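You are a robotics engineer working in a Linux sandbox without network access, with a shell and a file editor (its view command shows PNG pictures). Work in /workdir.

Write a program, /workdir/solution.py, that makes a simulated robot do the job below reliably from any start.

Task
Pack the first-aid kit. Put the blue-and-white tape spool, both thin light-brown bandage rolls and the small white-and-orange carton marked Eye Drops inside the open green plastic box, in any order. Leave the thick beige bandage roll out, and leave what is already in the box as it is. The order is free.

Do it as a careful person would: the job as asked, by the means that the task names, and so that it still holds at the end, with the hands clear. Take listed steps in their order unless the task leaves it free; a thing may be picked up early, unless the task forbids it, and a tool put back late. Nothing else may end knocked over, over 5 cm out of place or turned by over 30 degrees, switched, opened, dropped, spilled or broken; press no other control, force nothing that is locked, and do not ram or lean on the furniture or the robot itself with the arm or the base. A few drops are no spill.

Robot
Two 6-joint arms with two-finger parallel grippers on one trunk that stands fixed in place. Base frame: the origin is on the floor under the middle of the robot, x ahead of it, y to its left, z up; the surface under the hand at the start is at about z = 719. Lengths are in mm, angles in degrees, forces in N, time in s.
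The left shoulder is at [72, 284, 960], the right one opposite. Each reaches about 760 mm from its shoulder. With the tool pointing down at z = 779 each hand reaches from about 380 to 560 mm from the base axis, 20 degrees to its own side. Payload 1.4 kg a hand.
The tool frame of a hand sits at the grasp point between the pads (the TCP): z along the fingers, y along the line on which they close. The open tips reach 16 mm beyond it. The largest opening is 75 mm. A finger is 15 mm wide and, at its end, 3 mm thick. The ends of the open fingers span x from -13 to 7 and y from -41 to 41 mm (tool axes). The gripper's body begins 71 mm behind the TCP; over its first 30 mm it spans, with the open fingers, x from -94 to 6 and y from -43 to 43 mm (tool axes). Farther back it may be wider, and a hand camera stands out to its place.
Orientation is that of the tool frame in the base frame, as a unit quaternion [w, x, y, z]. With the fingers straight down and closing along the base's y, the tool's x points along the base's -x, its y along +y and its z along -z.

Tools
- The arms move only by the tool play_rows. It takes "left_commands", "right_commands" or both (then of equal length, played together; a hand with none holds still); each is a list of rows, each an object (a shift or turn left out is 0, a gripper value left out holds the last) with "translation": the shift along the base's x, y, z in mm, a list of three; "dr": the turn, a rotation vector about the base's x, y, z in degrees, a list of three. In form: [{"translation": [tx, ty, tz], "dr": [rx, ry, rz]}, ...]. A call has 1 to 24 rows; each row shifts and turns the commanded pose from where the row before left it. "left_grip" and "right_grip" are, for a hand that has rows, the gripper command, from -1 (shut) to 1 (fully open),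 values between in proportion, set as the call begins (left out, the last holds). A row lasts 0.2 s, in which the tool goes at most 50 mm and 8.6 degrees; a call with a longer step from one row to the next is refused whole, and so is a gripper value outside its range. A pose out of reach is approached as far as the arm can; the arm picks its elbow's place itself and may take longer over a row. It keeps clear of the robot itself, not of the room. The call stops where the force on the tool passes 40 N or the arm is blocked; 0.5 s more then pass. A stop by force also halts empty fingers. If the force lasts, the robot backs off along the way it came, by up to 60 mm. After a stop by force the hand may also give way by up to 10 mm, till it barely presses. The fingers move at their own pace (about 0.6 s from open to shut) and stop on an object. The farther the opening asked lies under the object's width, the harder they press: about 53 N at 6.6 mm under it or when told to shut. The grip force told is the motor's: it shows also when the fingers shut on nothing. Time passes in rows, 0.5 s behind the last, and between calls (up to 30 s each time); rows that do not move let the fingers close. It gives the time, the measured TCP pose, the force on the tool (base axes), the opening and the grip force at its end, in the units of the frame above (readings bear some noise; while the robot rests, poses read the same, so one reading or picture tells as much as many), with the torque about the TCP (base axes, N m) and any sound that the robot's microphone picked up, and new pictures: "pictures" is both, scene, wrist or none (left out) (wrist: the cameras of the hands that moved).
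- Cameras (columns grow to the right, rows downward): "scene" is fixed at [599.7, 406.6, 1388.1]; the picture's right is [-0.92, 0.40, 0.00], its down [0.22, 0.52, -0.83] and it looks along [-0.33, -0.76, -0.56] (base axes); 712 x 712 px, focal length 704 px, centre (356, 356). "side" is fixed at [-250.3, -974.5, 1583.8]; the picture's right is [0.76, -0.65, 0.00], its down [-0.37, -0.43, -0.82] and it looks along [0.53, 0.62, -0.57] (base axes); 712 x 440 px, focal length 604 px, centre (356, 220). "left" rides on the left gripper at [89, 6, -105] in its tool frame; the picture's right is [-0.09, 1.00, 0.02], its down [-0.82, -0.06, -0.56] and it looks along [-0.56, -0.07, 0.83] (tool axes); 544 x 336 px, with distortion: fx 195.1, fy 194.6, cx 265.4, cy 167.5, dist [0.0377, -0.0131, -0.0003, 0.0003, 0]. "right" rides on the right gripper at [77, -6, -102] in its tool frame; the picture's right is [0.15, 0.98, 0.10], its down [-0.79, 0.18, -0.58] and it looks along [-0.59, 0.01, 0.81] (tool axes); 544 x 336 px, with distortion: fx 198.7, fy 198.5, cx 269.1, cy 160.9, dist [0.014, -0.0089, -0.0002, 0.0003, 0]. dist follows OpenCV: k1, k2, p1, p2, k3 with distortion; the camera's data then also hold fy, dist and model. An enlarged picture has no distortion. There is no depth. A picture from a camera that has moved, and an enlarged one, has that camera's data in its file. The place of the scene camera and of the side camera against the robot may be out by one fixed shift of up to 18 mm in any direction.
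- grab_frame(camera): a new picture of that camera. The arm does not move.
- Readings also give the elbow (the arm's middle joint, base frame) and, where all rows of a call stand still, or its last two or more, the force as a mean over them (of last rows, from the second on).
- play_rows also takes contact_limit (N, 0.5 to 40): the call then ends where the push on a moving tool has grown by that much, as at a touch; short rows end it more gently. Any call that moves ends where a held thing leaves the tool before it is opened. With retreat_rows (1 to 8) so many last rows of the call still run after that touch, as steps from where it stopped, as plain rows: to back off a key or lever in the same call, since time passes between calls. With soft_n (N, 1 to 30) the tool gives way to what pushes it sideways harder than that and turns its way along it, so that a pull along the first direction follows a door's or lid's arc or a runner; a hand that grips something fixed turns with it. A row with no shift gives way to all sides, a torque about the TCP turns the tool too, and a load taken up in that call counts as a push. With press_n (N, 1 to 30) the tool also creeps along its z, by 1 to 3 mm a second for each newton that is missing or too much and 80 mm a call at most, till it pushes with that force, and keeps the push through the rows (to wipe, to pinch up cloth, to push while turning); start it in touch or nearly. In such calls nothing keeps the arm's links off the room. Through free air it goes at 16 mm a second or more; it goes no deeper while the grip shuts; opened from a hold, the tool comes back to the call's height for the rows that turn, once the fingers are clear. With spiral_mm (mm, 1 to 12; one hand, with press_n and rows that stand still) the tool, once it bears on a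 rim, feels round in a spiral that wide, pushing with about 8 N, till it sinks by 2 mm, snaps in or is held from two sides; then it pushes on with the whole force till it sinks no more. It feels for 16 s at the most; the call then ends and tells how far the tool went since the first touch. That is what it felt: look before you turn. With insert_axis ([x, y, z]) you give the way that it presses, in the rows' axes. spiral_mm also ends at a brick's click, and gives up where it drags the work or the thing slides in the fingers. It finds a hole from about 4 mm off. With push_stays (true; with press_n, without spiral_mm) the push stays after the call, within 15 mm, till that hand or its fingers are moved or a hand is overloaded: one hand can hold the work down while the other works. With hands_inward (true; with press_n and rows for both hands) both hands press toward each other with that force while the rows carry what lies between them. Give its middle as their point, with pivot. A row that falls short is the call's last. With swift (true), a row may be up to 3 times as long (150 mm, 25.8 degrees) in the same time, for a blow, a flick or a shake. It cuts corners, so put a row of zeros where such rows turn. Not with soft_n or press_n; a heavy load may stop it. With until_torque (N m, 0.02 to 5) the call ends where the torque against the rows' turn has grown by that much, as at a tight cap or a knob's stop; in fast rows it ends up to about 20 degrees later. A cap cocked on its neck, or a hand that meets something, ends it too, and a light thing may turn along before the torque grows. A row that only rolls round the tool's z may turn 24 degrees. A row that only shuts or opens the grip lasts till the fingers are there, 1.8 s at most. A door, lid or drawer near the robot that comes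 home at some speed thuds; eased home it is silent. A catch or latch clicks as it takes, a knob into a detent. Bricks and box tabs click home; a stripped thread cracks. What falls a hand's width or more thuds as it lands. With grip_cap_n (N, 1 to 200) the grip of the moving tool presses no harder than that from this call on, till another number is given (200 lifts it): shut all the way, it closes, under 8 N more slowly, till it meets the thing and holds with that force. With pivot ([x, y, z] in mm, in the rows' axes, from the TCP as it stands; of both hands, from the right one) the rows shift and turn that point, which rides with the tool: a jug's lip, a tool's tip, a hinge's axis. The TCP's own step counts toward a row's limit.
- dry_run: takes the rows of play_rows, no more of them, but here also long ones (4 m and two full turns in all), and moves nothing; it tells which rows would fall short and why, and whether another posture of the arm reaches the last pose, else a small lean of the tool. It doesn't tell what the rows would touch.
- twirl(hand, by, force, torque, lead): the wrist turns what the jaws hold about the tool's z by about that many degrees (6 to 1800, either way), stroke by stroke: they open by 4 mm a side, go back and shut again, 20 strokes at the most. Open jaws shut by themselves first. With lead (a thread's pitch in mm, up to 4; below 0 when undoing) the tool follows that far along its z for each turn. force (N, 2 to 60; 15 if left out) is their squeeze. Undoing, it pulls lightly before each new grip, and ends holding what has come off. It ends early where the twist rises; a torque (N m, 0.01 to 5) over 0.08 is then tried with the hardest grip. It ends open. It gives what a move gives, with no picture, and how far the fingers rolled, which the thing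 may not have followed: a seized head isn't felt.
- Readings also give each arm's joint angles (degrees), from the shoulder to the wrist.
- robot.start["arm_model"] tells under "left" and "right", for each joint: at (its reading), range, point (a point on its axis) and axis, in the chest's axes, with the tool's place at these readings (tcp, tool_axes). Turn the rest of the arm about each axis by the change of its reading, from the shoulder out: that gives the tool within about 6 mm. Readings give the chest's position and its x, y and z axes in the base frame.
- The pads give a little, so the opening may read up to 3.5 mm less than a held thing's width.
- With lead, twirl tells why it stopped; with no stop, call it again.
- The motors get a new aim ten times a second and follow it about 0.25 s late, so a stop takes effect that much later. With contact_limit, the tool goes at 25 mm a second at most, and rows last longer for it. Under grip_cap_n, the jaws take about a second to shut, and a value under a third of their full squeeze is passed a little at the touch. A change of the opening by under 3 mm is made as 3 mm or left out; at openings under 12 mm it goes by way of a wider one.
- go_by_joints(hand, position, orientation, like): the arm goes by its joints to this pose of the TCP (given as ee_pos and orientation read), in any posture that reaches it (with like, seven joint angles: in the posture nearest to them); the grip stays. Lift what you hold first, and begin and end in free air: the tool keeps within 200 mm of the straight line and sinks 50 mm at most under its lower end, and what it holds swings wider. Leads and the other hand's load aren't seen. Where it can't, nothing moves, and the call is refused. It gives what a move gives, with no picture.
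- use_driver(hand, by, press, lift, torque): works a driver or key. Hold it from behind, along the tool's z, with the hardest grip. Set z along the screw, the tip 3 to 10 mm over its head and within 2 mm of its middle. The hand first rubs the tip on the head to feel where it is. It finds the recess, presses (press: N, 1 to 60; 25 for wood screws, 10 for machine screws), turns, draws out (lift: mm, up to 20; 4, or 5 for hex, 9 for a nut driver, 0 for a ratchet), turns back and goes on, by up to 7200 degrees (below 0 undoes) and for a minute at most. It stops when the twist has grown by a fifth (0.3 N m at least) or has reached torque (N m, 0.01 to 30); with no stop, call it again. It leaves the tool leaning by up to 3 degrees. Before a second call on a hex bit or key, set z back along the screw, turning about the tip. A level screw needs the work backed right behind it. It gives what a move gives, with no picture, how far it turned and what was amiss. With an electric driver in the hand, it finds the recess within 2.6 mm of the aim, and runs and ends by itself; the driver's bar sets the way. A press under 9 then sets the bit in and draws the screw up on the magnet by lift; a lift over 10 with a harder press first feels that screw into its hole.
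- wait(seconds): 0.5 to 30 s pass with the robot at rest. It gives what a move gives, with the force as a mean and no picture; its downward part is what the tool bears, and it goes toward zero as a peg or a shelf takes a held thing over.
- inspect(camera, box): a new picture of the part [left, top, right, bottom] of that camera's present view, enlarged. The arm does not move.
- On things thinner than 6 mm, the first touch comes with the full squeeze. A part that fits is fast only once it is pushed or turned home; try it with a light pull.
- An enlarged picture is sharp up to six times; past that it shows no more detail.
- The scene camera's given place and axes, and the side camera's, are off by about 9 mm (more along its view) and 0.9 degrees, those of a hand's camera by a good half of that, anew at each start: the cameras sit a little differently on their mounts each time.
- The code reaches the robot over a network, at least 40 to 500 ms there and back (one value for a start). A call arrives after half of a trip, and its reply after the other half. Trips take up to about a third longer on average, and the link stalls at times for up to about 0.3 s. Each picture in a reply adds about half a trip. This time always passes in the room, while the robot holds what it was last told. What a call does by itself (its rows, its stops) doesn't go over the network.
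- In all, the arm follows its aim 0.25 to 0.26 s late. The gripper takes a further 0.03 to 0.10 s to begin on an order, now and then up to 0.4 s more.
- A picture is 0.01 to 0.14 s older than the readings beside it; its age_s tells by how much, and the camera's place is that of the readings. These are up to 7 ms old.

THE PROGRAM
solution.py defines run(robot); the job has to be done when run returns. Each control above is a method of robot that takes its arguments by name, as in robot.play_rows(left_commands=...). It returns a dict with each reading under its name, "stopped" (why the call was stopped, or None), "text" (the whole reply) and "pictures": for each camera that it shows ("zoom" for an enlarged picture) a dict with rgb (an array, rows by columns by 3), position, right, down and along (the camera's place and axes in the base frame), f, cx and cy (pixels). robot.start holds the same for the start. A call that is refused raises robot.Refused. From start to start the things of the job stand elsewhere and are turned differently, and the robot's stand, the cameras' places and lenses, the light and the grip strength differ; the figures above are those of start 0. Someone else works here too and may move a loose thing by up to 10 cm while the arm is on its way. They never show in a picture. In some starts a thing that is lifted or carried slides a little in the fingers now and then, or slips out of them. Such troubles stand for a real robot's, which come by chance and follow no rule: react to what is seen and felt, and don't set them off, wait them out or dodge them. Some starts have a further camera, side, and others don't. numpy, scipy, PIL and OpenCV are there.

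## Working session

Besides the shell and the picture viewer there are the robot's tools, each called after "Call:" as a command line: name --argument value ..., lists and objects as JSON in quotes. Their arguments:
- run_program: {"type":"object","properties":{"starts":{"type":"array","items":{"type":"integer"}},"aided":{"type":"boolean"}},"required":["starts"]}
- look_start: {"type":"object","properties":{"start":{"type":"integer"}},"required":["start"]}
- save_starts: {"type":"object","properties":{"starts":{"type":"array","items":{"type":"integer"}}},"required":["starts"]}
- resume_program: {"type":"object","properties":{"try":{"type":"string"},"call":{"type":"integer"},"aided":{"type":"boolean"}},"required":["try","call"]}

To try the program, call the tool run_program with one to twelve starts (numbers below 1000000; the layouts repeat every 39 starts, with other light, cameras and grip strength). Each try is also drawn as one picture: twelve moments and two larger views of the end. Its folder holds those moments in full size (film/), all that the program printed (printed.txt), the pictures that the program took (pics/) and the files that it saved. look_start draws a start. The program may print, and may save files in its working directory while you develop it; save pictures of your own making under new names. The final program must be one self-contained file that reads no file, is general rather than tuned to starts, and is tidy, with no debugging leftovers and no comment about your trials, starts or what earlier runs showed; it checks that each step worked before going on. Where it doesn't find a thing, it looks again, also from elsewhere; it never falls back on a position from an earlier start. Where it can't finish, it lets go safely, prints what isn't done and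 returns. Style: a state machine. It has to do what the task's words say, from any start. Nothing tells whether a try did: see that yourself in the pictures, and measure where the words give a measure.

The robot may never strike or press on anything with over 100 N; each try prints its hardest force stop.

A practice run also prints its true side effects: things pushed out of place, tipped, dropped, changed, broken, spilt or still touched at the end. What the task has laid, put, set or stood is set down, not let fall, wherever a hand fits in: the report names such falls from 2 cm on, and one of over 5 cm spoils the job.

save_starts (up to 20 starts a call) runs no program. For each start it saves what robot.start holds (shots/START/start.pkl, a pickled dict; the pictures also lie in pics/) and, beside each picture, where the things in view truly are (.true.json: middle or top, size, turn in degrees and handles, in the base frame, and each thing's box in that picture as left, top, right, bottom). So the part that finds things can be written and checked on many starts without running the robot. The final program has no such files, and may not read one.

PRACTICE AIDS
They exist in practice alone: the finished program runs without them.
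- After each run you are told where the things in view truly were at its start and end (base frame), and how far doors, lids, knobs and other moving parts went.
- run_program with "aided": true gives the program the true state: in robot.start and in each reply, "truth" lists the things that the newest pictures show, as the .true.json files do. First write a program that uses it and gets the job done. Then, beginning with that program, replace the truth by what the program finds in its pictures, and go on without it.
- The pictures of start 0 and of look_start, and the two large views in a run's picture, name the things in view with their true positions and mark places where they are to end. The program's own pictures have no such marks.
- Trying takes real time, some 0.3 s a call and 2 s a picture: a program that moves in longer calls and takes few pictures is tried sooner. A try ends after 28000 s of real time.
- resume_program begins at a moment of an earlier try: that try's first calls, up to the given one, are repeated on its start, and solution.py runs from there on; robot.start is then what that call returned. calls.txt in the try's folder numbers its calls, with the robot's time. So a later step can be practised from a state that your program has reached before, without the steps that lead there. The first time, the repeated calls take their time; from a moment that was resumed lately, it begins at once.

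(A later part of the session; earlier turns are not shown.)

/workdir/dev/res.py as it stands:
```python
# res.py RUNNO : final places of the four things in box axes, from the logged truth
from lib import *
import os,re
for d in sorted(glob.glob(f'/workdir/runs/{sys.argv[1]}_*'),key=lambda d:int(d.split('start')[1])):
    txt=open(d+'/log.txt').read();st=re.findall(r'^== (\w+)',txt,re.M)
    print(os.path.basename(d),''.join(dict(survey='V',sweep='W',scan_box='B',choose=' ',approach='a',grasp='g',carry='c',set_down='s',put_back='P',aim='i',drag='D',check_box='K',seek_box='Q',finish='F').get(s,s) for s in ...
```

```bash
cd /workdir; cat src/e_plan.py
```

```text
# ---------------------------------------------------------------- the inside of the box

CELL = 3.0
INSIDE = np.r_[patch(52, 96, 24).reshape(-1, 3) + 20 * UP, LIP[:28:3]]


class Contents:
    """The height of what lies in the box. A sighting is a view from above and the box's pose in that view."""

    def __init__(self, sightings):
        self.cells = patch(*BOX_HALF, CELL)
        self.first = self.latest = sightings
        self.ground = self.measure(sightings)
        self.tippy = self.find_tippy(sightings)
        self.laid = np.zeros_like(self.ground)
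        self.heights = self.taken = self.distances = None
        self.update(sightings)

    def measure(self, sightings):
        """The heights at which the views agree best, smoothed along rows and columns."""
        levels = np.arange(CELL, BOX_HEIGHT + CELL, CELL)
        bare = [green(view) * ramp(view.yellow, -0.05, 0.05) for view, _ in sightings]
        cost = np.dstack([self.mismatch(sightings, bare, level) + 0.0006 * level for level in levels])
        jump = np.minimum(0.015 * np.abs(levels[:, None] - levels), 0.45)
        total = np.zeros_like(cost)
        for quarter in range(4):
            carried = 0.0
            for row, summed in zip(np.rot90(cost, quarter), np.rot90(total, quarter)):
                summed += row + carried
                carried = ((row + carried)[:, None] + jump).min(-1)
                carried -= carried.min(-1, keepdims=True)
        heights = ndimage.grey_closing(ndimage.grey_opening(ndimage.median_filter(levels[total.argmin(-1)], 3), 3), 4)
        return np.where(beyond_wall(self.cells) < 0, heights, 0)

    def mismatch(self, sightings, bare, level):
        """How much the views differ at each cell, or show the bare box there, were its top at this height."""
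        rows, columns = self.cells.shape[:2]
        plane = lattice(*(span(1.5 * count - 0.5, 1) * CELL / 3 for count in (rows, columns)), [level])[:, :, 0]
        planes = [(view, box.carry(plane)) for view, box in sightings]
        flats = [(view.sample(view.colour, points), view.shows(points)) for view, points in planes]
        cost = sum(0.2 * (view.sample(image, points) > 0.3) * (level > CELL) for (view, points), image in zip(planes, bare))
        for (one, one_shows), (other, other_shows) in zip(flats, flats[1:] + flats[:1]):
            difference = one - other
            difference -= np.median(difference[::4, ::4], (0, 1))
            difference[..., 2] -= cv2.GaussianBlur(difference[..., 2], (0, 0), 4)
            cost += np.where(one_shows & other_shows, np.minimum(1.5 * np.abs(difference).sum(-1), 0.4), 0.2)
        return cost.reshape(rows, 3, columns, 3).mean((1, 3)) / len(flats)

    def find_tippy(self, sightings):
        """How near each cell is to low (or unseen) things at the foot of the long walls, which a load would tip up."""
        planes = [(view, box.carry(self.cells + 8 * UP)) for view, box in sightings]
        bare = sum(view.sample((green(view) - 0.15) * view.free, points) for view, points in planes)
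        covered = (bare <= 0) & (beyond_wall(self.cells) < 0)
        low = ndimage.maximum_filter(self.ground, 5) < 18
        return ndimage.gaussian_filter(1.0 * (covered & low & (np.abs(self.cells[..., 0]) > BOX_HALF[0] - 30)), 3)

    def changed(self, sightings, earlier):
        """The cells that look different now, however the views are shifted by a cell."""
        points = self.cells + (ndimage.uniform_filter(self.ground, 7)[..., None] + 18) * UP
        change = 0.0
        for view, box in sightings:
            eye = box.local(view.camera.p)
            old_view, old_box = min(earlier, key=lambda old: length(old[1].local(old[0].camera.p) - eye))
            now = view.sample(cv2.blur(view.colour, (3, 3)), box.carry(points))
            then = old_view.sample(cv2.blur(old_view.colour, (3, 3)), old_box.carry(points))
            now -= np.median(now - then, (0, 1))
            differences = [np.abs(now - np.roll(then, (i, j), (0, 1))) @ [1.5, 1.5, 1] for i in (-1, 0, 1) for j in (-1, 0, 1)]
            shown = view.shows(box.carry(points)) & old_view.shows(old_box.carry(points))
            change += shown * ndimage.uniform_filter(np.minimum(differences, 0.8), (1, 3, 3)).min(0) / len(sightings)
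        return ndimage.binary_opening((change > 0.42) & (beyond_wall(points) < 0), np.ones((5, 5)))

    def record(self, stance, pose):
        """Take note of a thing that was set down in this pose (box axes)."""
        local = pose.level().local(self.cells)[..., :2] / stance.size[:2]
        covered = (length(local) if stance.axis == "z" else np.abs(local).max(-1)) < 0.5
        self.laid[covered] = pose.p[2] + stance.size[2] / 2

    def update(self, sightings):
        """Add what has come into the box; tell the area that has changed since the last update."""
        gain = self.changed(sightings, self.latest).sum() * CELL ** 2
        added = ndimage.binary_erosion(self.changed(sightings, self.first), iterations=2)
        self.latest = sightings
        self.taken = added | (self.laid > 0)
        self.heights = np.maximum(self.ground + 28 * added, self.laid)
        above = np.arange(0, 2 * BOX_HEIGHT, CELL) - self.heights[..., None]
        self.distances = np.where(above > 0, np.minimum(above, ndimage.distance_transform_edt(above > 0, CELL)),
                                  CELL - ndimage.distance_transform_edt(above <= 0, CELL))
        return gain

    def look_up(self, table, points):
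        index = np.moveaxis((points - self.cells[0, 0]) / CELL, -1, 0)
        return ndimage.map_coordinates(table, index[:table.ndim], float, order=1, mode="nearest")

    def rolling_cost(self, places, rest, half):
        """A cost for how far rolls in these places can roll, for what they meet on the way, and for how far they fall."""
        lanes = lattice(span(90, 3), np.linspace(3 - half[0], half[0] - 3, 9), [0])[:, :, 0, [1, 0, 2]]
        points = places.carry(lanes.reshape(-1, 3)).reshape(-1, *lanes.shape)
        rise = self.look_up(self.heights, points).max(2) - rest[:, None]
        chocked = self.look_up(self.laid, points).max(2) > rest[:, None]
        barred = ndimage.maximum_filter1d((rise > half[2]) | chocked | (beyond_wall(points) > 0).any(2), 9, 1)
        middle = len(lanes) // 2
        barred[:, middle] = False
        free = ~barred & (barred.cumsum(1) == barred[:, :middle].sum(1, keepdims=True))
        hazard = 80 * self.look_up(self.tippy, points).max(2) + 40 * ramp(rise, -14, -22)
        return 0.5 * np.maximum(3 * free.sum(1), 20) + (hazard * free).max(1)

    def resting_places(self, stance):
        """Level poses (box axes) in which a thing fits in, and a cost for each: low, flat, roomy spots are best."""
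        half = stance.size / 2
        rolls = stance.axis == "x"
        foot = patch(*half[:2] + 7, CELL).reshape(-1, 3)
        beyond = length(foot) - half[0] if stance.axis == "z" else block_distance(foot[:, :2], half[:2])
        across = np.maximum(np.abs(foot[:, 1]) - 4, 0)
        belly = half[2] - np.sqrt(np.maximum(half[2] ** 2 - across ** 2, 0)) if rolls else 0
        supports = [(foot[:, :2] * signs > half[:2] * [0.3, 0.45]).all(1) & (beyond < 0) for signs in CUBE[::2, :2]]
        x, y, yaw = combinations(span(BOX_HALF[0], 4), span(BOX_HALF[1], 5), np.arange(0, 180, 10)).T
        places = Pose(np.c_[x, y, np.full(len(x), half[2])], turn("Z", yaw))
        room = -beyond_wall(places.carry(stance.body() * [1, 1, 0])).max(1)
        places, room = places[room > 3], room[room > 3]
        feet = places.carry(foot)
        under = self.look_up(self.heights, feet)
        rest = (under - belly)[:, beyond < 1.5].max(1)
        cramped = (under - belly)[:, beyond < 7].max(1) - rest + 3 * np.maximum(8 - room, 0)
        wobble = np.maximum(rest - np.min([under[:, support].mean(1) for support in supports], 0) - 3, 0)
        on_edge = np.maximum(rest - under[:, length(foot) < 16].min(1) - 3, 0)
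        stacked = ramp(self.look_up(self.taken, feet[:, beyond < 1.5]).mean(1), 0, 0.25)
        proud = np.maximum(rest + stance.size[2] + 5 - BOX_HEIGHT, 0)
        tippy = self.look_up(self.tippy, feet[:, (beyond < 0) & (belly < 1)]).max(1) * ramp(rest, 26, 18)
        raised = ramp(rest, 12, 24)
        costs = ((1.5 + 3 * raised) * wobble + 0.7 * on_edge + 0.3 * rest + 60 * raised + 0.3 * cramped + 50 * stacked
                 + 3 * proud + 120 * tippy)
        if rolls:
            costs += self.rolling_cost(places, rest, half)
        if not self.taken.any():
            costs -= 0.7 * feet[:, beyond < 0, 1].min(1)    # begin at the far end, to leave the free floor in one piece
        return places.shifted(np.outer(rest, UP)), costs - costs.min()


# ---------------------------------------------------------------- choosing poses for the hand

PITCHES = np.arange(-35, 61, 5.0)
CARRY_HEIGHT = BOX_HEIGHT + 72
SCAN_HEIGHT = 300.0
DRAG_LENGTH = 30.0
DRAG_COST = 15.0
TRUNK = Pose(np.array([65.0, 0, 430]), np.eye(3)), np.array([118.0, 450, 432])
CLUTTER_HEIGHT = 48.0


@dataclass
class Hold:
    """A way to take hold of a thing: to grip it, or to drag it."""
    thing: Thing
    tool: Pose                  # in the base frame
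    cost: float
    grip: Pose = None           # the tool in the axes of the gripped thing
    drag: np.ndarray = None     # the shift by which the thing is dragged


def cheapest(costs, surcharge):
    """The index with the least cost plus surcharge(indices), and that sum; the surcharge is reckoned lazily."""
    order = np.argsort(costs)
    best, least = None, np.inf
    for first in range(0, len(order), 1000):
        batch = order[first:first + 1000]
        if costs[batch[0]] >= least:
            break
        total = costs[batch] + surcharge(batch)
        if total.min() < least:
            best, least = batch[total.argmin()], total.min()
    return best, least


def crowding(clearances, wanted, least):
    """A cost for the smallest of each row of clearances: zero from the wanted one up, infinite under the least."""
    clearance = clearances.min(-1)
    return np.where(clearance < least, np.inf, 40 * ramp(clearance, wanted, least) ** 2)


def room_cost(box, points, radii):
    """Keeps the hand off the robot's trunk, and out of the unseen space behind the box."""
    behind = BOX_HALF[1] + 60 - box.local(points)[..., 1]
    return crowding(np.minimum(block_distance(TRUNK[0].local(points), TRUNK[1]), behind) - radii, 30, 5)


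def grip_pose(pitch, lean=0.0, height=3.0):
    """The tool in a thing's axes: fingers pitched toward its x, leaning round its x, pads this high over its middle."""
    axes = turn("XY", lean, 180 - pitch)
    return Pose(np.multiply.outer(height, UP) - axes @ PAD, axes)


def approach_opening(stance):
    return min(stance.size[1] + (16 if stance.axis == "z" else 24), FULL_OPENING)


def table_cost(arm, box, thing, neighbours, tools, opening):
    """Keeps the hand off the table on which the thing lies, and off the box and the thing's neighbours."""
    middles, radii = arm.spheres(opening)
    points = tools.carry(middles)
    local = box.local(points)
    off_box = block_distance(np.maximum(np.stack([beyond_wall(local) + 50, local[..., 2]], -1), 0), [55, BOX_HEIGHT])
    off_table = points[..., 2] - thing.pose.p[2] + thing.stance.size[2] / 2
    cost = (room_cost(box, points, radii) + crowding(off_box - 1.3 * radii, 22, 0)
            + crowding((off_table - radii) / (1 + radii / 4), 4, 0))
    for other in neighbours:
        off_other = block_distance(other.pose.local(points), other.stance.size / 2)
        cost += np.minimum(crowding(off_other - radii, 6, -3), 60)
    return cost


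def plan_grasp(arm, box, thing, neighbours, bias, pitch_costs):
    """The best way to grip the thing across its y, if there is one; bias(tools) adds to the costs."""
    stance = thing.stance
    yaws = np.arange(0, 360, 4 if stance.axis == "z" else 180)
    heights = [3] if stance.axis == "x" else [3, 7, 11]
    yaw, pitch, lean, height = combinations(yaws, np.arange(PITCHES[0], PITCHES[-1], 2.5), span(30, 5), heights).T
    tools = thing.pose.level() @ Pose(np.zeros(3), turn("Z", yaw)) @ grip_pose(pitch, lean, height)
    above = arm.within_reach(tools.shifted(CARRY_HEIGHT * UP), 490)
    screened = ramp(beyond_wall(box.local((tools @ arm.eye).p)), 15, -5)    # the box's rim is in the camera's way
    costs = (arm.strain(tools) + arm.strain(above) + np.interp(pitch, PITCHES, pitch_costs) + bias(tools) + 25 * screened
             + 1.5 * height + lean ** 2 * (0.02 if stance.axis == "x" else 0.06) + (stance.size[1] / 13.6) ** 3)
    opening = approach_opening(stance)
    best, cost = cheapest(costs, lambda batch: table_cost(arm, box, thing, neighbours, tools[batch], opening))
    return None if best is None else Hold(thing, tools[best], cost, grip=grip_pose(pitch[best], 0, height[best]))


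def plan_drag(arm, box, thing, neighbours, bias, drag):
    """The best way, if any, to lay the shut fingertips on the far half of a thing's top and drag it by this shift."""
    pitch, yaw, twist = combinations(np.arange(20, 66, 2.5), span(40, 5), [-90, -60, 60, 90]).T
    axes = turn("ZYXZ", heading(thing.pose.p - arm.base), 180 - pitch, yaw, twist)
    tools = Pose(thing.pose.p - 12 * drag / length(drag) + thing.stance.size[2] / 2 * UP - axes @ TIP, axes)
    costs = DRAG_COST + arm.strain(tools) + 0.2 * pitch + 10 * np.abs(axes[:, 2, 0]) + bias(tools)
    best, cost = cheapest(costs, lambda batch: sum(
        table_cost(arm, box, thing, neighbours, poses[batch], 0) for poses in (tools, tools.shifted(drag))) / 2)
    return None if best is None else Hold(thing, tools[best], cost, drag=drag)


def plan_set_down(arm, box, contents, stance, places, grip, tips):
    """The best tool pose (box axes) for setting down a thing held with this grip and tipped by one of the tips."""
    places, place_costs = places
    rolls = stance.axis == "x"
    yaw, lean, tip = combinations([0, 180], span(20, 10) if rolls else span(6, 6), tips).T
    grips = Pose(np.zeros(3), turn("ZXY", yaw, lean, tip)) @ grip
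    grip_costs = 0.05 * tip ** 2 + lean ** 2 * (0.01 if rolls else 0.1)
    place, variant = combinations(np.argsort(place_costs)[:4000], np.arange(len(yaw))).T.astype(int)
    middles, radii = arm.spheres(stance.size[1] + 8)

    def surcharge(batch):
        tools = places[place[batch]] @ grips[variant[batch]]
        cost = arm.strain(box @ tools)
        able = np.isfinite(cost)
        local = tools[able].carry(middles)
        outside = beyond_wall(local)
        off_wall = block_distance(np.stack([outside - 5, local[..., 2]], -1), [5, BOX_HEIGHT])
        off_contents = np.where(outside > 0, local[..., 2] - CLUTTER_HEIGHT, contents.look_up(contents.distances, local))
        cost[able] += (room_cost(box, local @ box.R.T + box.p, radii) + crowding(off_wall - radii, 13, 1)
                       + crowding(off_contents - radii, 4, -4))
        return cost

    best, cost = cheapest(place_costs[place] + grip_costs[variant], surcharge)
    return None if best is None else places[place[best]] @ grips[variant[best]], cost


def plan_views(arm, box, orbits):
    """Tool poses that all show the box's inside from high up, swung round it by the orbits (sideways and outward)."""
    points = box.carry(INSIDE)
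    middle = points.mean(0)
    swing = heading(middle - arm.base)
    swings = [turn("ZXYZ", swing, sideways, outward, -swing) for sideways, outward in orbits]
    swings = [Pose(middle - axes @ middle, axes) for axes in swings]
    back, aside, yaw, lean, pitch = combinations(np.arange(0, 240, 30), span(30, 30), span(105, 15), span(30, 10),
                                                 np.arange(-30, 36, 5)).T
    axes = turn("ZXY", swing + yaw, lean, 180 - pitch)
    eyes = np.r_[middle[:2], box.p[2] + SCAN_HEIGHT] + np.c_[-back, aside] @ turn("Z", swing).T[:2]
    tools = Pose(eyes - axes @ arm.eye.p, axes)
    costs = (0.003 * length((eyes - middle) @ box.R * [2.5, 1, 0]) ** 2 + 0.05 * np.abs(lean) + 0.05 * np.abs(yaw)
             + np.max([arm.strain(swung @ tools) for swung in swings], 0))
    middles, radii = arm.spheres(FULL_OPENING)

    def surcharge(batch):
        cost = 0.0
        for swung in swings:
            moved = swung @ tools[batch]
            hand = moved.carry(middles)
            cost += (300 * (1 - arm.sight.shows(moved.inverse().carry(points)).mean(1)) + room_cost(box, hand, radii)
                     + crowding(hand[..., 2] - radii - box.p[2] - BOX_HEIGHT, 50, 35))
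        return cost / len(swings)

    best, _ = cheapest(costs, surcharge)
    return [] if best is None else [swung @ tools[best] for swung in swings]


def plan_lookout(arm, box, thing, above):
    """The tool pose over a thing, shifted as little as lets the hand camera see the thing and the table round it."""
    shifts = combinations(span(90, 10), span(90, 10), [0, 25, 50])
    tools = Pose(above.p + shifts, np.tile(above.R, (len(shifts), 1, 1)))
    half = thing.stance.size / 2
    points = thing.pose.carry(np.r_[thing.stance.body(), rounded_rectangle(*half[:2] + 30, 30, 0)])
    middles, radii = arm.spheres(FULL_OPENING)
    costs = (0.1 * length(shifts) + 150 * (1 - arm.sight.shows(tools.inverse().carry(points)).mean(1))
             + arm.strain(tools) + room_cost(box, tools.carry(middles), radii))
    return tools[costs.argmin()] if np.isfinite(costs.min()) else above


def plan_sweep(arm, box):
    """Tool poses, high over the table, from which the hand camera sees all that the arm reaches."""
    swing, radius = np.array([(-35, 240), (10, 240), (50, 240), (45, 400), (15, 400), (-20, 400)]).T
    swing = -arm.outward * swing
    tools = Pose(arm.base + turn("Z", swing)[..., 0] * radius[:, None], turn("ZY", swing, 180))
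    middles, radii = arm.spheres(FULL_OPENING)
    return [tool for tool in tools if box is None or np.isfinite(room_cost(box, tool.carry(middles), radii))]


def plan_parking(arm, box):
    """A folded pose in front of the arm's own shoulder, swung inward if the space behind the box calls for it."""
    swing = arm.outward * np.arange(0, -61, -10)
    tools = Pose(arm.base + turn("Z", swing) @ [200, 0, 30], turn("ZY", swing, 180))
    middles, radii = arm.spheres(FULL_OPENING)
    excess = (box.local(tools.carry(middles))[..., 1] + radii).max(1) - BOX_HALF[1]
    return tools[np.maximum(excess, 0).argmin()]
```

```bash
cd /workdir; cat src/f_job.py
```

```text
# ---------------------------------------------------------------- the job

NOMINAL_TABLE = np.array([450.0, 0, 719])
ORBITS = ((8, 0), (0, -12), (-8, 0))
MOST_TRIES = 10     # attempts and searches for one thing
MOST_STEPS = 300
SPLAY = np.array([5.0, -3, 0])      # how the soft arm gives way as it sets a thing down, outward and sideways
AWKWARD = 115.0     # cost of a grip from which it may pay to drag the thing nearer first


class State(Enum):
    SURVEY = auto()
    SEEK_BOX = auto()
    SWEEP = auto()
    SCAN_BOX = auto()
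    CHOOSE = auto()
    APPROACH = auto()
    CHANGE_ARMS = auto()
    AIM = auto()
    DRAG = auto()
    GRASP = auto()
    CARRY = auto()
    CHECK_BOX = auto()
    SET_DOWN = auto()
    PUT_BACK = auto()
    FINISH = auto()


class Packing:
    """The state machine. Each state is the method of the same name, which returns the next state."""

    def __init__(self, robot):
        self.robot = robot
        self.arm, self.idle = Arm(robot, "right"), Arm(robot, "left")
        self.box = None             # level pose of the box
        self.contents = None
        self.viewpoints = []        # tool poses from which the box is scanned where it now stands
        self.room = {}              # stance -> its resting places in the box, and the cost of each pitch of the fingers
        self.leads = []             # things seen outside the box, still to be looked at closely
        self.missing = {kind: kind.count for kind in KINDS}
        self.tries = dict.fromkeys(KINDS, 0)
        self.searches = 0           # surveys and sweeps since a thing was last packed
        self.visits = Counter()     # how often each state was entered since a thing was last chosen
        self.thing = None           # the chosen thing
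        self.neighbours = []
        self.hold = None
        self.misses = []            # tool poses that have failed since a thing was last packed
        self.carried = False        # whether it has been lifted, and so may be in the box
        self.target = None          # the tool pose in which it is set down, in box axes
        self.goal = None            # the same pose in the base frame

    def run(self):
        state = State.SURVEY
        for _ in range(MOST_STEPS):
            if state is State.FINISH:
                break
            self.visits[state] += 1
            state = getattr(self, state.name.lower())()
        self.finish()

    # ---- helpers

    def over(self, tool):
        """The tool pose, raised or lowered to where a held thing clears the box."""
        raised = Pose(np.r_[tool.p[:2], self.box.p[2] + CARRY_HEIGHT], tool.R)
        return self.arm.within_reach(raised, LONGEST_STRETCH - 3)

    def travel(self, goal):
        """Rise clear of the box, then go to the goal; by way of the start pose if the direct way is barred."""
        arm = self.arm
        under = self.box.p[2] + CARRY_HEIGHT - arm.aim.p[2]
        if under > 15 and not arm.lift(under):
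            return False
        return arm.move(goal) or (arm.move(arm.home) and arm.move(goal))

    def holding(self):
        return self.carried and self.arm.shut and self.arm.opening > 0.5 * self.thing.stance.size[1]

    def let_go(self):
        self.arm.ease_off()
        self.arm.open(self.thing.stance.size[1] + 10)

    def sight_box(self):
        """A view from the hand camera, and the box's pose in it; None if it fits too poorly for where it would be."""
        view = self.arm.look()
        box, support = find_box(view, self.box.p, 200, HAND_SLACK, [self.box])
        self.note("sight", support, box and (box.p - self.box.p, to_rotvec(box.R @ self.box.R.T)))  #DBG
        expected = box and box.near(self.box, 40, 12)
        return view, box if support > (BOX_LIKELY if expected else BOX_SURE) else None

    def relocate(self, box):
        self.box, self.viewpoints = box, []

    def add_lead(self, thing):
        for lead in self.leads:
            if lead.kind is thing.kind and length(lead.pose.p - thing.pose.p) < 30:
                lead.score = max(lead.score, thing.score) + 0.1
                return
        self.leads.append(thing)

    def try_again(self):
        self.tries[self.thing.kind] += 1
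        self.add_lead(self.thing)
        return State.CHOOSE

    def count_packed(self):
        self.missing[self.thing.kind] = max(self.missing[self.thing.kind] - 1, 0)
        self.tries[self.thing.kind] = self.searches = 0
        self.carried, self.misses = False, []

    def room_for(self, stance):
        if stance not in self.room:
            places = self.contents.resting_places(stance)
            costs = [plan_set_down(self.arm, self.box, self.contents, stance, places, grip_pose(pitch), [0])[1]
                     for pitch in PITCHES]
            tipping = 0.05 * (PITCHES[:, None] - PITCHES) ** 2
            self.room[stance] = places, np.minimum((costs + tipping).min(1), 300)
            self.note("pitch costs", np.round(costs))  #DBG
        return self.room[stance]

    def bias(self, tools):
        """Shuns tool poses that have failed; favours those like the last chosen one, the more so once it is aimed."""
        cost = sum(40 * ramp(tools.angle_to(miss), 25, 5) for miss in self.misses)
        change = tools.angle_to(self.hold.tool) if self.hold else 0
        return cost + 6 * ramp(change, 0, 40) + 40 * ramp(change, 20, 40) * bool(self.visits[State.AIM])

    def grasps(self, shift):
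        """The ways to grip the chosen thing, were it shifted by this much."""
        ways = replace(self.thing, pose=self.thing.pose.shifted(shift)).ways()
        holds = [plan_grasp(self.arm, self.box, way, self.neighbours, self.bias, self.room_for(way.stance)[1])
                 for way in ways]
        return [hold for hold in holds if hold]

    def drags(self, shifts):
        """The ways to drag the chosen thing, each charged with the cost of the grip that it leads to."""
        holds = [plan_drag(self.arm, self.box, self.thing, self.neighbours, self.bias, shift) for shift in shifts]
        for hold in filter(None, holds):
            hold.cost += min((grasp.cost for grasp in self.grasps(1.5 * hold.drag)), default=3 * AWKWARD)
            yield hold

    def plan(self):
        """Choose how to take hold of the thing, keeping near the last choice; tell whether there is a way."""
        last, holds = self.hold, self.grasps(0)
        offset = self.thing.pose.p - self.arm.base
        if last and not last.grip:
            holds += self.drags([last.drag])
        elif length(offset[:2]) > LONGEST_STRETCH and all(hold.cost > AWKWARD for hold in holds):
            holds += self.drags(-DRAG_LENGTH * turn("Z", heading(offset) + span(50, 25))[..., 0])
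        self.hold = min(holds, key=lambda hold: hold.cost + 25 * bool(last and bool(hold.grip) != bool(last.grip)),
                        default=None)
        if self.hold:
            self.thing = self.hold.thing
        self.note("grasp", self.hold and ([round(h.cost) for h in holds], self.thing.stance.size[1], 180 - to_rotvec(self.hold.grip.R)[1].round() % 360 if self.hold.grip else self.hold.drag, self.hold.tool.p, self.arm.posture(self.hold.tool)[1:5].round()))  #DBG
        return self.hold is not None

    # ---- states

    def survey(self):
        """Find the box and the things with the fixed cameras; after the first time, with the arm out of the way."""
        pictures = {name: picture for name, picture in self.robot.start["pictures"].items()
                    if name in ("scene", "side")}
        if self.box:
            self.travel(self.arm.home)
            pictures = {name: self.robot.grab_frame(camera=name)["pictures"][name] for name in pictures}
        views = [View(picture) for picture in pictures.values()]
        finds = [find_box(view, NOMINAL_TABLE, 700, FIXED_SLACK) for view in views]
        best, support = max(finds, key=lambda found: found[1])
        if support > BOX_LIKELY and not (self.viewpoints and length(best.p - self.box.p) < 70):
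            self.relocate(mean_pose([box for box, _ in finds if box and box.near(best, 70, 6)]).level())
        if not self.box:
            return State.SEEK_BOX
        self.leads = []
        for view, (box, support) in zip(views, finds):
            box = box.level() if support > BOX_LIKELY and box.near(self.box, 70, 15) else self.box
            balance_on_table(view, box)
            for kind in KINDS:
                for thing in loose_things(view, box, kind, box.carry(np.array([0, -170.0, 0])), 450, 1):
                    thing.pose = thing.pose.shifted(self.box.p - box.p)
                    self.add_lead(thing)
        if self.viewpoints:
            return State.CHOOSE
        if not self.contents:
            places = np.array([self.box.p] + [lead.pose.p for lead in self.leads if lead.score > SURE])
            self.arm, self.idle = sorted((self.arm, self.idle), key=lambda arm: length(places - arm.base).max())
        self.idle.move(plan_parking(self.idle, self.box))
        return State.CHECK_BOX

    def seek_box(self):
        """Look for the box with the hand camera."""
        for pose in plan_sweep(self.arm, None):
            self.arm.move(pose)
            box, support = find_box(self.arm.look(), NOMINAL_TABLE, 700, HAND_SLACK)
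            if support > BOX_SURE:
                self.relocate(box.level())
                return State.SURVEY
        return State.FINISH

    def sweep(self):
        """Look for the missing things with the hand camera."""
        self.leads = [lead for lead in self.leads if lead.score > SURE]
        for pose in plan_sweep(self.arm, self.box):
            self.travel(pose)
            view = balance_on_table(self.arm.look(), self.box)
            for kind in filter(self.missing.get, KINDS):
                for thing in loose_things(view, self.box, kind, pose.carry(np.array([-60.0, 0, 0])), 260, 4):
                    self.add_lead(thing)
        return State.CHOOSE

    def scan_box(self):
        """Measure the box and its contents with the hand camera, and see whether the carried thing has joined them."""
        arm, sightings = self.arm, []
        if self.visits[State.SCAN_BOX] > 6:
            return State.FINISH
        self.viewpoints = self.viewpoints or plan_views(arm, self.box, ORBITS)
        for pose in self.viewpoints:
            self.travel(pose)
            arm.open(FULL_OPENING)
            view, box = self.sight_box()
            if box and not box.near(self.box, 40, 12):
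                self.relocate(box.level())
                return State.SCAN_BOX
            if box:
                sightings.append((view, box))
                tool = arm.read
        if len(sightings) < 2:
            self.viewpoints = []
            return State.SURVEY
        axes = mean_pose([box for _, box in sightings]).R
        sightings = [(view, fit_box(view, Pose(box.p, axes), [20, 20, 20, 0.1, 0.1, 0.3], (8, 4, 4))[0])
                     for view, box in sightings]
        box = arm.align(sightings[-1][1], tool, sightings[-1][1].level().R)
        self.contents = self.contents or Contents(sightings)
        self.box, self.room = box, {}
        gain = self.contents.update(sightings)
        self.note("gain", gain)  #DBG
        if self.carried:
            self.carried = False
            if gain < 0.25 * self.thing.stance.size[:2].prod():
                return self.try_again()
            self.count_packed()
        return State.CHOOSE

    def choose(self):
        """Pick the next lead, or search for one. When all is packed, one more survey shows if anything is left."""
        doubtful = LIKELY if self.searches else SURE
        leads = [lead for lead in self.leads if lead.score > (doubtful if self.missing[lead.kind] else SURE + 0.15)]
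        kinds = [kind for kind in KINDS
                 if self.tries[kind] < MOST_TRIES and (self.missing[kind] or any(lead.kind is kind for lead in leads))]
        if not kinds:
            self.searches += 1
            return State.SURVEY if self.searches == 1 else State.FINISH
        # The carton goes in between the rolls, so that it takes up the floor over which the second one could roll.
        kind = min(kinds, key=lambda kind: (self.tries[kind] // 4, -self.missing[kind]))
        leads = [lead for lead in leads if lead.kind is kind]
        if not leads:
            self.tries[kind] += 2
            self.searches += 1
            return State.SURVEY if self.searches % 2 else State.SWEEP
        self.thing = max(leads, key=lambda lead: lead.score)
        self.leads.remove(self.thing)
        self.visits.clear()
        self.neighbours, self.hold = [], None
        return State.APPROACH

    def approach(self):
        """Hover over the thing and find it with the hand camera, till the hand is over the place where it is."""
        if self.visits[State.APPROACH] > 6:
            return self.try_again()
        if not self.plan():
            return State.CHANGE_ARMS
        above, old = self.over(self.hold.tool), self.thing
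        arrived = self.travel(plan_lookout(self.arm, self.box, old, above))
        self.arm.open(FULL_OPENING)
        view = balance_on_table(self.arm.look(), self.box)
        finds = [thing for kind in KINDS for thing in loose_things(view, self.box, kind, old.pose.p, 140, 4)]
        self.note("finds", [(t.kind.name[0], round(t.score, 2), t.pose.p, heading(t.pose.R[:, 0]).round()) for t in finds if t.kind is old.kind])  #DBG
        finds = [thing for thing in finds if thing.score > SURE]
        alike = [thing for thing in finds if thing.kind is old.kind]
        if not alike:
            return State.CHOOSE
        self.thing = max(alike, key=lambda thing: thing.score - length(thing.pose.p - old.pose.p) / 400)
        self.neighbours = [thing for thing in finds if length((thing.pose.p - self.thing.pose.p)[:2]) > 24
                           and (thing.kind is not old.kind or old.kind.count > 1)]
        if not self.plan():
            return State.CHANGE_ARMS
        return State.AIM if arrived and above.near(self.over(self.hold.tool), 20, 15) else State.APPROACH

    def change_arms(self):
        """Hand the job over if the other arm is nearer to a thing that this one can't grip, and reaches the box."""
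        places = np.array([self.thing.pose.p, self.box.p])
        if self.thing.score < SURE or length(places - self.idle.base).max() > length(places[0] - self.arm.base):
            return State.CHOOSE
        self.travel(plan_parking(self.arm, self.box))
        self.arm, self.idle = self.idle, self.arm
        self.try_again()
        return State.CHECK_BOX

    def aim(self):
        """Look once more from just over the thing, to see that it is still there, and exactly where."""
        arm, thing, planned = self.arm, self.thing, self.hold.tool
        lined_up = arm.pose.near(self.over(planned), 25, 15) or arm.move(self.over(planned))
        if not (lined_up and arm.hover(planned, thing.stance.size[2] + 16)):
            self.misses.append(planned)
            return self.try_again()
        pose, support = refine(balance_on_table(arm.look(), self.box), thing)
        self.note("refine", support, thing.pose.local(pose.p), to_rotvec(thing.pose.R.T @ pose.R))  #DBG
        if support > 0.45:
            thing.pose = pose
        elif self.visits[State.AIM] == 1:
            return State.APPROACH
        if not self.plan() or not self.hold.tool.near(planned, 30, 20):
            return State.APPROACH
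        return State.GRASP if self.hold.grip else State.DRAG

    def drag(self):
        """Lay the shut fingertips on a thing that is too far off to be gripped, and draw it nearer."""
        arm, tool = self.arm, self.hold.tool
        arm.open(0)
        if arm.trim(tool) and arm.lower(tool, 10, 9):
            arm.lower(tool, -10, 5)
            self.note("at drag", arm.read.p - tool.p)  #DBG
            arm.look()  #DBG
            arm.move(arm.leaned(arm.aim, 1).shifted(self.hold.drag), step=3)
            arm.look()  #DBG
        return self.try_again()

    def grasp(self):
        """Lower the open fingers round the thing and shut them; their opening tells whether they hold it."""
        arm, thing, tool = self.arm, self.thing, self.hold.tool
        arm.open(approach_opening(thing.stance))
        if arm.trim(tool):
            arm.lower(tool, 0, 9)
        self.note("at grasp", arm.read.p - tool.p)  #DBG
        if length(arm.read.p - tool.p) > 9:
            self.misses.append(tool)
            return self.try_again()
        arm.close(thing.kind.squeeze)
        if abs(arm.opening + 2 - thing.stance.size[1]) > 6:
            arm.open(max(approach_opening(thing.stance), arm.opening + 12))
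            return self.try_again()
        self.carried = True
        self.leads = [lead for lead in self.leads if length(lead.pose.p - thing.pose.p) > 25]
        return State.CARRY

    def carry(self):
        """Take the thing over its place in the box, and measure from there where the box is."""
        arm, stance, grip = self.arm, self.thing.stance, self.hold.grip
        places, _ = self.room_for(stance)
        self.target, _ = plan_set_down(arm, self.box, self.contents, stance, places, grip, span(30, 6))
        if self.target is None or self.visits[State.CARRY] > 5:
            return State.PUT_BACK
        self.note("set down", _, (self.target @ grip.inverse()).p, Rotation.from_matrix((self.target @ grip.inverse()).R).as_euler("ZXY", True).round(), self.arm.posture(self.box @ self.target)[1:5].round())  #DBG
        arrived = self.travel(self.over(self.box @ self.target))
        if not self.holding():
            return State.SCAN_BOX
        if not arrived:
            return State.CARRY
        view = arm.look()
        view.hide((arm.pose @ grip.inverse()).carry(1.2 * stance.body()))
        box, support = refit_box(view, self.box)
        self.note("refit", support, box.p - self.box.p, to_rotvec(box.R @ self.box.R.T))  #DBG
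        if support < BOX_SURE and not self.visits[State.CHECK_BOX]:
            return State.CHECK_BOX
        if support < BOX_LIKELY:
            box = self.box
        way = self.target.p - box.local(arm.read.p)
        splay = turn("Z", heading(arm.read.p - arm.base)) @ SPLAY
        self.goal = Pose(arm.read.p + box.level().R @ way - splay, box.R @ self.target.R)
        return State.SET_DOWN

    def check_box(self):
        """Draw back to where the whole box shows, and see whether it stands elsewhere than thought."""
        for pose in plan_views(self.arm, self.box, [(0, -6)]):
            self.travel(pose)
            _, box = self.sight_box()
            if not box:
                continue
            if not self.contents and box.near(self.box, 60, 10):
                # The fixed cameras tell turns better than the hand does, and the hand camera tells places better.
                box = self.arm.align(box, self.arm.read, self.box.R)
                for lead in self.leads:
                    lead.pose = lead.pose.shifted(box.p - self.box.p)
            self.relocate(box.level())
        return State.CARRY if self.holding() else State.SCAN_BOX

    def set_down(self):
        """Lower the thing till something bears it, and let go if that is about where it was meant to rest."""
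        arm, goal = self.arm, self.goal
        slant = (self.box.p - goal.p) * [0.2, 0.2, 1] + (BOX_HEIGHT + 12) * UP      # leads up well inside the rim
        entry, halfway = goal.shifted(slant), goal.shifted(0.5 * slant)
        if arm.hover(entry, 30) and arm.lower(entry, 3, 12) and arm.lower(halfway, 3, 9) and arm.lower(goal, 10, 9):
            arm.lower(goal, -35, 5)
        self.note("touch", arm.slack, arm.read.p - goal.p)  #DBG
        arm.look()  #DBG
        if not self.holding():
            return State.SCAN_BOX
        reached = self.target.shifted((arm.read.p - goal.p) @ self.box.R)
        if reached.p[2] > self.target.p[2] + 22:
            places, costs = self.room_for(self.thing.stance)[0]
            costs += 30 * ramp(length(places.p - self.target.p), 50, 20)
            return State.CARRY
        self.contents.record(self.thing.stance, reached @ self.hold.grip.inverse())
        self.let_go()
        arm.move(entry, step=8)
        self.count_packed()
        return State.SCAN_BOX

    def put_back(self):
        """Set a thing that can't be packed down where it was taken from."""
        tool = self.hold.tool
        self.travel(self.over(tool))
        self.arm.hover(tool, 50)
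        self.arm.lower(tool, -20, 5)
        self.let_go()
        return State.SCAN_BOX

    def finish(self):
        """Clear the hand, and tell what is not done."""
        if self.holding():
            self.put_back()
        if self.box:
            self.travel(self.arm.home)
        else:
            print("The green box was not found.")
        for kind in filter(self.missing.get, KINDS):
            print(f"Not packed: {self.missing[kind]} x {kind.name}")


def run(robot):
    Packing(robot).run()
```

```bash
cd /workdir; cat src/z_debug.py; cat dev/build.sh dev/rep.sh dev/brief.sh
```

```text
import pickle, time, traceback
np.set_printoptions(precision=1, suppress=True, linewidth=250, floatmode='fixed', legacy='1.25')
LOG = []
def say(*a):
    print(*[round(float(x), 2) if isinstance(x, (float, np.floating)) else x for x in a], file=open('log.txt', 'a'))
Packing.note = lambda self, *a: say('   #', *a)
class Spy:
    def __init__(s, r): s.r = r; s.start = r.start; s.Refused = r.Refused; s.job = None; s.n = 0; s.state = ''; s.carries = 0
    def __getattr__(s, name):
        def call(**kw):
            j = s.job
            if name == 'play_rows' and s.state == 'carry':
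                s.carries += 1
            if name == 'play_rows' and s.state == 'carry' and s.carries in SLIPS:
                k = j.arm.side + '_commands'; rows = kw[k]; g = j.arm.side + '_grip'
                s.r.play_rows(**{k: rows[:max(int(len(rows) * SLIPS[s.carries]), 1)]})
                s.r.play_rows(**{k: [{}], g: 0.6}); r = s.r.play_rows(**{k: [{}] * 5, g: -1.0}); r['stopped'] = 'INJECTED SLIP'; s.n += 2
            else: r = getattr(s.r, name)(**kw)
            s.n += 1
            if name == 'play_rows':
                h = 'left' if 'left_commands' in kw else 'right'; a = j.arm if j.arm.side == h else j.idle
                extra = [l for l in r['text'].split('\n') if l and not l.startswith(('left_', 'right_', 't:', 'chest', 'truth', 'left joints', 'right joints', 'stopped in'))]
                say(f"  {s.n} {h[0]} t={r['t']} n={len(kw[h+'_commands'])} p={np.array(r[h+'_ee_pos'])} lag={a.aim.p-r[h+'_ee_pos']} F={np.array(r[h+'_ft_force'])} o={r[h+'_opening']} g={r[h+'_gripper_force']}",
                    *[f'{k}={v:.2f}' for k, v in kw.items() if 'commands' not in k], ('STOP ' + str(r['stopped'])) if r['stopped'] else '', ' | '.join(extra)[:400])
                LOG.append(dict(n=s.n, state=s.state, side=h, q=r[h+'_joint angles'], aim=(a.aim.p, a.aim.R), p=r[h+'_ee_pos'], F=r[h+'_ft_force']))
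            for cam, pic in (r.get('pictures') or {}).items():
                say(f'  {s.n} picture {cam}')
                P = lambda x: None if x is None else (x.p.copy(), x.R.copy())
                LOG.append(dict(n=s.n, state=s.state, cam=cam, pic=pic, truth=r.get('truth'), eye=P(j.arm.eye), mount=P(j.arm.mount), lean=j.arm.lean.copy(), open=j.arm.opening,
                                box=P(j.box), kind=j.thing and j.thing.kind.name, stance=j.thing and j.thing.stance.size, thing=j.thing and P(j.thing.pose), grip=P(j.hold and j.hold.grip)))
            return r
        return call
def _wrap(name):
    f = getattr(Packing, name, None)
    def g(self):
        self.robot.state = name; t = time.process_time(); say('==', name, self.thing.kind.name if self.thing else '')
        r = f(self)
        if name == 'scan_box' and self.contents: say('   # lean', self.arm.lean, 'box', self.box.p); LOG.append(dict(n=self.robot.n, state='map', H=self.contents.heights, G=self.contents.ground))
        if name == 'survey': say('   # leads', [(t.kind.name[:4], round(t.score, 2), t.pose.p) for t in self.leads])
        say('   cpu', time.process_time() - t)
        return r
    setattr(Packing, name, g)
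for _s in State: _wrap(_s.name.lower())
NO_SIDE = True
ODD = True
SLIPS = {}
def run(robot):
    spool = [t for t in robot.start.get('truth', []) if t['name'] == 'first-aid box']
    if ODD and spool[0]['centre'][1] > -100: globals()['sorted'] = lambda arms, key: (max(arms, key=lambda a: a.outward), min(arms, key=lambda a: a.outward))
    elif ODD > 1:
        for c in ('scene', 'side'): robot.start['pictures'][c]['rgb'] = robot.start['pictures'][c]['rgb'].mean(-1, keepdims=True).repeat(3, -1).astype(np.uint8)
    if NO_SIDE: robot.start['pictures'].pop('side', None)
    spy = Spy(robot); spy.job = Packing(spy)
    try: spy.job.run()
    except Exception: say(traceback.format_exc()); print(traceback.format_exc()[-600:])
    pickle.dump(dict(log=LOG, start={k: v for k, v in robot.start.items()}), open('log.pkl', 'wb'))
#!/bin/bash
cd /workdir
python - "$1" <<'PY'
import glob,sys
dbg=sys.argv[1]=='debug'
s='\n\n\n'.join(open(f).read().strip('\n') for f in sorted(glob.glob('src/[a-z]_*.py' if dbg else 'src/[a-y]_*.py')))+'\n'
if not dbg: s=''.join(l for l in s.splitlines(True) if '#DBG' not in l)
compile(s,'solution.py','exec');open('solution.py','w').write(s);print(s.count('\n'),'lines')
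PY
python res.py $1; python fx.py $1 | sed -E 's/(; | )[a-z -]*(strip|cap|bottle|wrapper|wad): [0-9]+mm y-?[0-9] t-?[0-9]\b//g; s/^0.._start//'
#!/bin/bash
# brief.sh RUN [regex]
grep -E "${2:-== (appr|grasp|set_d)|STOP|touch|refit|set down|finds|# grasp|grip_cap|lean|Error}" /workdir/runs/$1/log.txt | sed -E 's/array\(//g; s/  */ /g; s/([0-9]\.[0-9])[0-9]{3,}/\1/g; s/right_//g; s/[][(),]//g' | cut -c1-${3:-150}
```

```bash
cd /workdir/dev; bash rep.sh 021; echo; grep -n -A22 -E "== set_down" ../runs/021_start121/log.txt | sed -E 's/array\(//g; s/  */ /g; s/([0-9]\.[0-9])[0-9]{3,}/\1/g; s/right_//g; s/[][(),]//g' | cut -c1-140 | tail -62
```

```text
021_start117 VKB aigcsB aigcsB aigcsB aigcsB V F 
021_start118 VKB aigcsB aaiaaigcsB aigcsB aigcsB V F 
021_start119 VKB aigcsB achange_armsKB aigcsB aaaaaaa aigcsB aaigcsB V F 
021_start120 VKB aigcsB aiaaigcsB aigcsB aigcsB V F 
021_start121 VKB aigcsB aigcsB aigcsB aigcscsB V F 
021_start122 VKB aigcsB aigcscsB aigcsB aigcsB V F 
021_start123 VKB aigcsB aigcsB aigcsB aigcsB V F 
021_start134 VKB aigcsB aigcsB aigcsB aigcsB V F 
117 band(-26,6,46)y100t2 band(22,69,20)y71t0 eye (17,-31,24)y89t0 tape(9,-80,41)y42t4 |
118 band(-24,12,46)y99t1 band(26,58,19)y71t1 eye (11,-30,24)y91t1 tape(5,-89,40)y97t5 | first-aid box: 3mm y-1 t0; medicine spoon: 3mm y0 t0
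119 band(-30,18,46)y94t1 band(17,80,18)y157t2 eye (9,-34,24)y91t1 tape(20,26,21)y130t3 |
120 band(-33,11,45)y107t1 band(23,47,20)y69t2 eye (18,-29,24)y90t0 tape(6,-90,40)y83t6 |; tablet strip: 241mm y-76 t0
121 band(-12,63,41)y117t2 band(28,66,20)y70t0 eye (17,-19,24)y100t0 tape(9,-34,52)y164t0 |; tablet strip: 242mm y-87 t0
122 band(-34,19,45)y108t1 band(24,53,20)y65t1 eye (14,-11,24)y86t0 tape(4,-81,41)y134t4 |
123 band(-22,12,46)y99t1 band(10,70,19)y137t2 eye (23,-2,25)y91t0 tape(8,-90,41)y89t6 |
134 band(10,67,19)y90t1 band(16,-85,40)y9t3 eye (18,-28,24)y92t0 tape(-30,-13,47)y86t4 | first-aid box: 5mm y0 t0; medicine spoon: 5mm y1 t0

225- 133 r t=270.1 n=4 p= 659.1 -338.7 792.3 lag=-1.8 -1.6 2.4 F=-4.4 -0.2 1.5 o=23.9 g=11.1 
226- 134 r t=271.4 n=3 p= 658.4 -338.8 788.3 lag=-0.3 -1.5 -2.7 F=-1.0 0.7 1.2 o=23.9 g=11.0 
227- 135 r t=272.7 n=3 p= 662.5 -337.7 781.5 lag=-3.7 -1.7 1.8 F= 3.0 -0.4 -0.3 o=23.9 g=10.9 
228- 136 r t=274.1 n=3 p= 662.5 -337.2 779.3 lag=-1.3 -0.3 0.6 F=-8.1 0.8 0.9 o=23.9 g=11.6 
229- 137 r t=275.4 n=3 p= 661.6 -337.1 775.4 lag=-0.4 0.5 -0.7 F=-3.7 0.3 1.5 o=23.9 g=10.9 
230- 138 r t=276.7 n=3 p= 665.0 -337.4 770.9 lag=-3.3 1.3 -1.2 F= 1.7 -0.4 0.3 o=23.9 g=11.5 
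231- 139 r t=278.1 n=3 p= 664.9 -336.2 767.2 lag=-2.0 0.5 -2.2 F=-14.1 0.9 2.3 o=23.9 g=11.0 
232- 140 r t=279.4 n=3 p= 665.9 -336.7 766.6 lag=-3.7 1.6 -7.0 F=-9.8 1.0 2.9 o=23.9 g=10.9 
233- 141 r t=280.7 n=3 p= 667.8 -336.8 766.3 lag= -6.2 1.3 -12.0 F=-7.5 1.0 3.8 o=23.9 g=11.6 
234- # touch 4.95  4.4 -0.2 -7.0
235- 142 picture right
236- 143 r t=282.5 n=4 p= 668.0 -336.9 766.9 lag= -6.2 1.4 -17.6 F=-2.3 -0.1 1.3 o=23.9 g=11.6 
237- 144 r t=283.6 n=1 p= 666.1 -336.5 766.2 lag=-4.8 1.0 -4.9 F=-2.1 0.6 -0.4 o=37.9 g=0.0 grip=0.01 
238- 145 r t=285.9 n=7 p= 656.6 -336.7 786.0 lag= 4.7 1.2 -24.7 F= 9.5 -1.0 -2.2 o=37.9 g=0.0 
239- cpu 0.12
--
294:== set_down tape spool
295- 174 r t=348.5 n=5 p= 596.8 -309.3 856.0 lag=-25.5 7.9 3.1 F=-13.7 -1.0 -1.2 o=37.7 g=12.1 
296- 175 r t=350.6 n=7 p= 604.5 -311.2 831.6 lag=-8.3 -0.3 21.5 F=-2.2 0.1 1.5 o=37.7 g=12.4 
297- 176 r t=352.4 n=5 p= 604.5 -311.1 818.1 lag=-1.9 -2.0 6.7 F=-4.3 -0.1 2.1 o=37.7 g=12.6 
298- 177 r t=354.1 n=5 p= 604.8 -311.4 804.8 lag=-1.2 -1.7 7.5 F=-5.8 0.7 -0.2 o=37.7 g=12.6 
299- 178 r t=355.4 n=3 p= 609.2 -310.9 803.9 lag=-2.9 -2.2 -3.4 F=-2.7 0.3 1.5 o=37.7 g=11.5 
300- 179 r t=356.7 n=3 p= 609.7 -310.7 802.2 lag=-0.7 -2.2 -3.1 F=-1.3 0.6 1.4 o=37.7 g=12.1 
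301- 180 r t=358.4 n=5 p= 604.9 -309.8 790.5 lag= 3.5 -3.3 6.4 F= 1.9 -0.7 1.3 o=37.7 g=11.5 
302- 181 r t=359.9 n=4 p= 604.6 -307.8 784.2 lag=-2.0 -2.1 2.4 F=2.1 0.2 1.7 o=37.7 g=12.0 
303- 182 r t=361.4 n=4 p= 604.4 -305.9 776.2 lag=-2.7 -1.5 1.2 F=-0.8 -1.1 2.0 o=37.7 g=11.9 
304- 183 r t=362.7 n=3 p= 605.5 -306.6 774.4 lag=-4.0 0.1 -5.7 F=-11.1 -1.1 2.4 o=37.7 g=11.8 
305- 184 r t=364.2 n=4 p= 604.1 -303.7 767.7 lag=-2.6 -3.4 -1.3 F=3.0 0.3 3.1 o=37.7 g=12.2 
306- 185 r t=365.7 n=4 p= 605.1 -303.9 767.0 lag= -8.6 0.3 -10.4 F=-4.4 0.1 4.8 o=37.7 g=12.3 
307- # touch 6.5  5.3 -1.7 25.0
308- 186 picture right
309- cpu 0.08
310-== carry tape spool
311- # set down 47.6  12.0 -30.0 56.1 90.0 0.0 0.0 140.0 30.0 30.0 404.0
312- 187 r t=369.1 n=12 p= 576.0 -305.1 850.3 lag= 19.1 2.0 -103.0 F= 4.0 0.5 -0.9 o=37.7 g=12.4 
313- 188 r t=371.6 n=9 p= 604.4 -332.9 850.7 lag=-29.0 28.9 8.4 F= 6.2 0.6 -1.4 o=37.7 g=11.9 
314- 189 picture right
315- # refit 1.0  0.4 -2.9 -0.2  0.2 1.9 -0.3
316- cpu 0.1
317:== set_down tape spool
318- 190 r t=373.2 n=3 p= 603.0 -334.2 851.4 lag=2.3 0.7 7.7 F=-4.9 -0.3 -1.2 o=37.7 g=11.8 
319- 191 r t=375.3 n=7 p= 608.3 -334.9 828.7 lag=-4.9 -1.5 24.4 F=-5.2 -0.4 1.1 o=37.7 g=12.2 
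320- 192 r t=377.0 n=5 p= 610.1 -335.7 815.0 lag=-1.1 -2.3 10.2 F=-5.7 -0.3 0.0 o=37.7 g=12.3 
321- 193 r t=378.5 n=4 p= 612.6 -336.9 807.3 lag=-2.1 -2.0 5.9 F=-2.2 1.2 1.1 o=37.7 g=11.9 
322- 194 r t=379.8 n=3 p= 613.0 -336.4 803.4 lag=-0.2 -2.7 0.1 F=-5.5 -0.6 2.2 o=37.7 g=11.6 
323- 195 r t=381.2 n=3 p= 615.1 -336.5 801.6 lag=-2.0 -1.9 -2.3 F= 5.7 0.8 -0.7 o=37.7 g=11.8 
324- 196 r t=382.7 n=4 p= 611.6 -334.7 794.7 lag= 1.6 -3.3 2.7 F=0.4 0.9 1.7 o=37.7 g=11.9 
325- 197 r t=384.0 n=3 p= 608.6 -335.4 790.8 lag= 0.1 -1.1 -1.6 F=-3.0 -1.6 1.6 o=37.7 g=11.7 
326- 198 r t=385.3 n=3 p= 608.4 -334.1 787.4 lag=-1.2 -2.3 -1.2 F= 0.5 -0.1 0.8 o=37.7 g=12.0 
327- 199 r t=386.6 n=3 p= 606.7 -334.0 782.7 lag=-1.7 -0.7 -1.5 F=-0.4 -0.7 1.3 o=37.7 g=11.6 
328- 200 r t=387.9 n=3 p= 604.4 -332.6 776.3 lag=-1.3 -1.4 -0.4 F=-1.0 0.0 1.0 o=37.5 g=12.0 
329- 201 r t=389.2 n=3 p= 605.1 -332.5 771.6 lag=-2.3 -0.9 -0.9 F= 0.3 -0.2 1.1 o=37.5 g=11.4 
330- 202 r t=390.5 n=3 p= 607.5 -333.2 770.8 lag=-4.0 -0.8 -4.8 F=-3.7 -1.0 4.4 o=37.5 g=12.2 
331- 203 r t=391.8 n=3 p= 609.8 -333.8 770.5 lag=-6.0 -0.8 -9.4 F=-2.6 -0.6 3.5 o=37.5 g=12.1 
332- # touch 5.35  4.4 -0.5 -10.1
333- 204 picture right
334- 205 r t=393.4 n=3 p= 609.8 -333.8 771.0 lag= -6.7 -0.8 -15.3 F=-1.9 -0.5 0.7 o=37.5 g=11.4 
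335- 206 r t=394.5 n=1 p= 605.6 -333.9 768.5 lag=-2.6 -0.7 -3.3 F=-1.5 -1.6 0.4 o=48.4 g=0.2 grip=0.31 
336- 207 r t=396.6 n=7 p= 608.9 -335.2 787.7 lag= -5.9 0.6 -22.5 F=-0.9 0.6 -1.9 o=48.4 g=0.0 
337- cpu 0.1
338-== scan_box tape spool
339- 208 r t=398.8 n=8 p= 600.3 -335.4 849.0 lag= 12.2 -0.6 -49.9 F= 1.2 0.2 -2.2 o=48.4 g=0.1 
```

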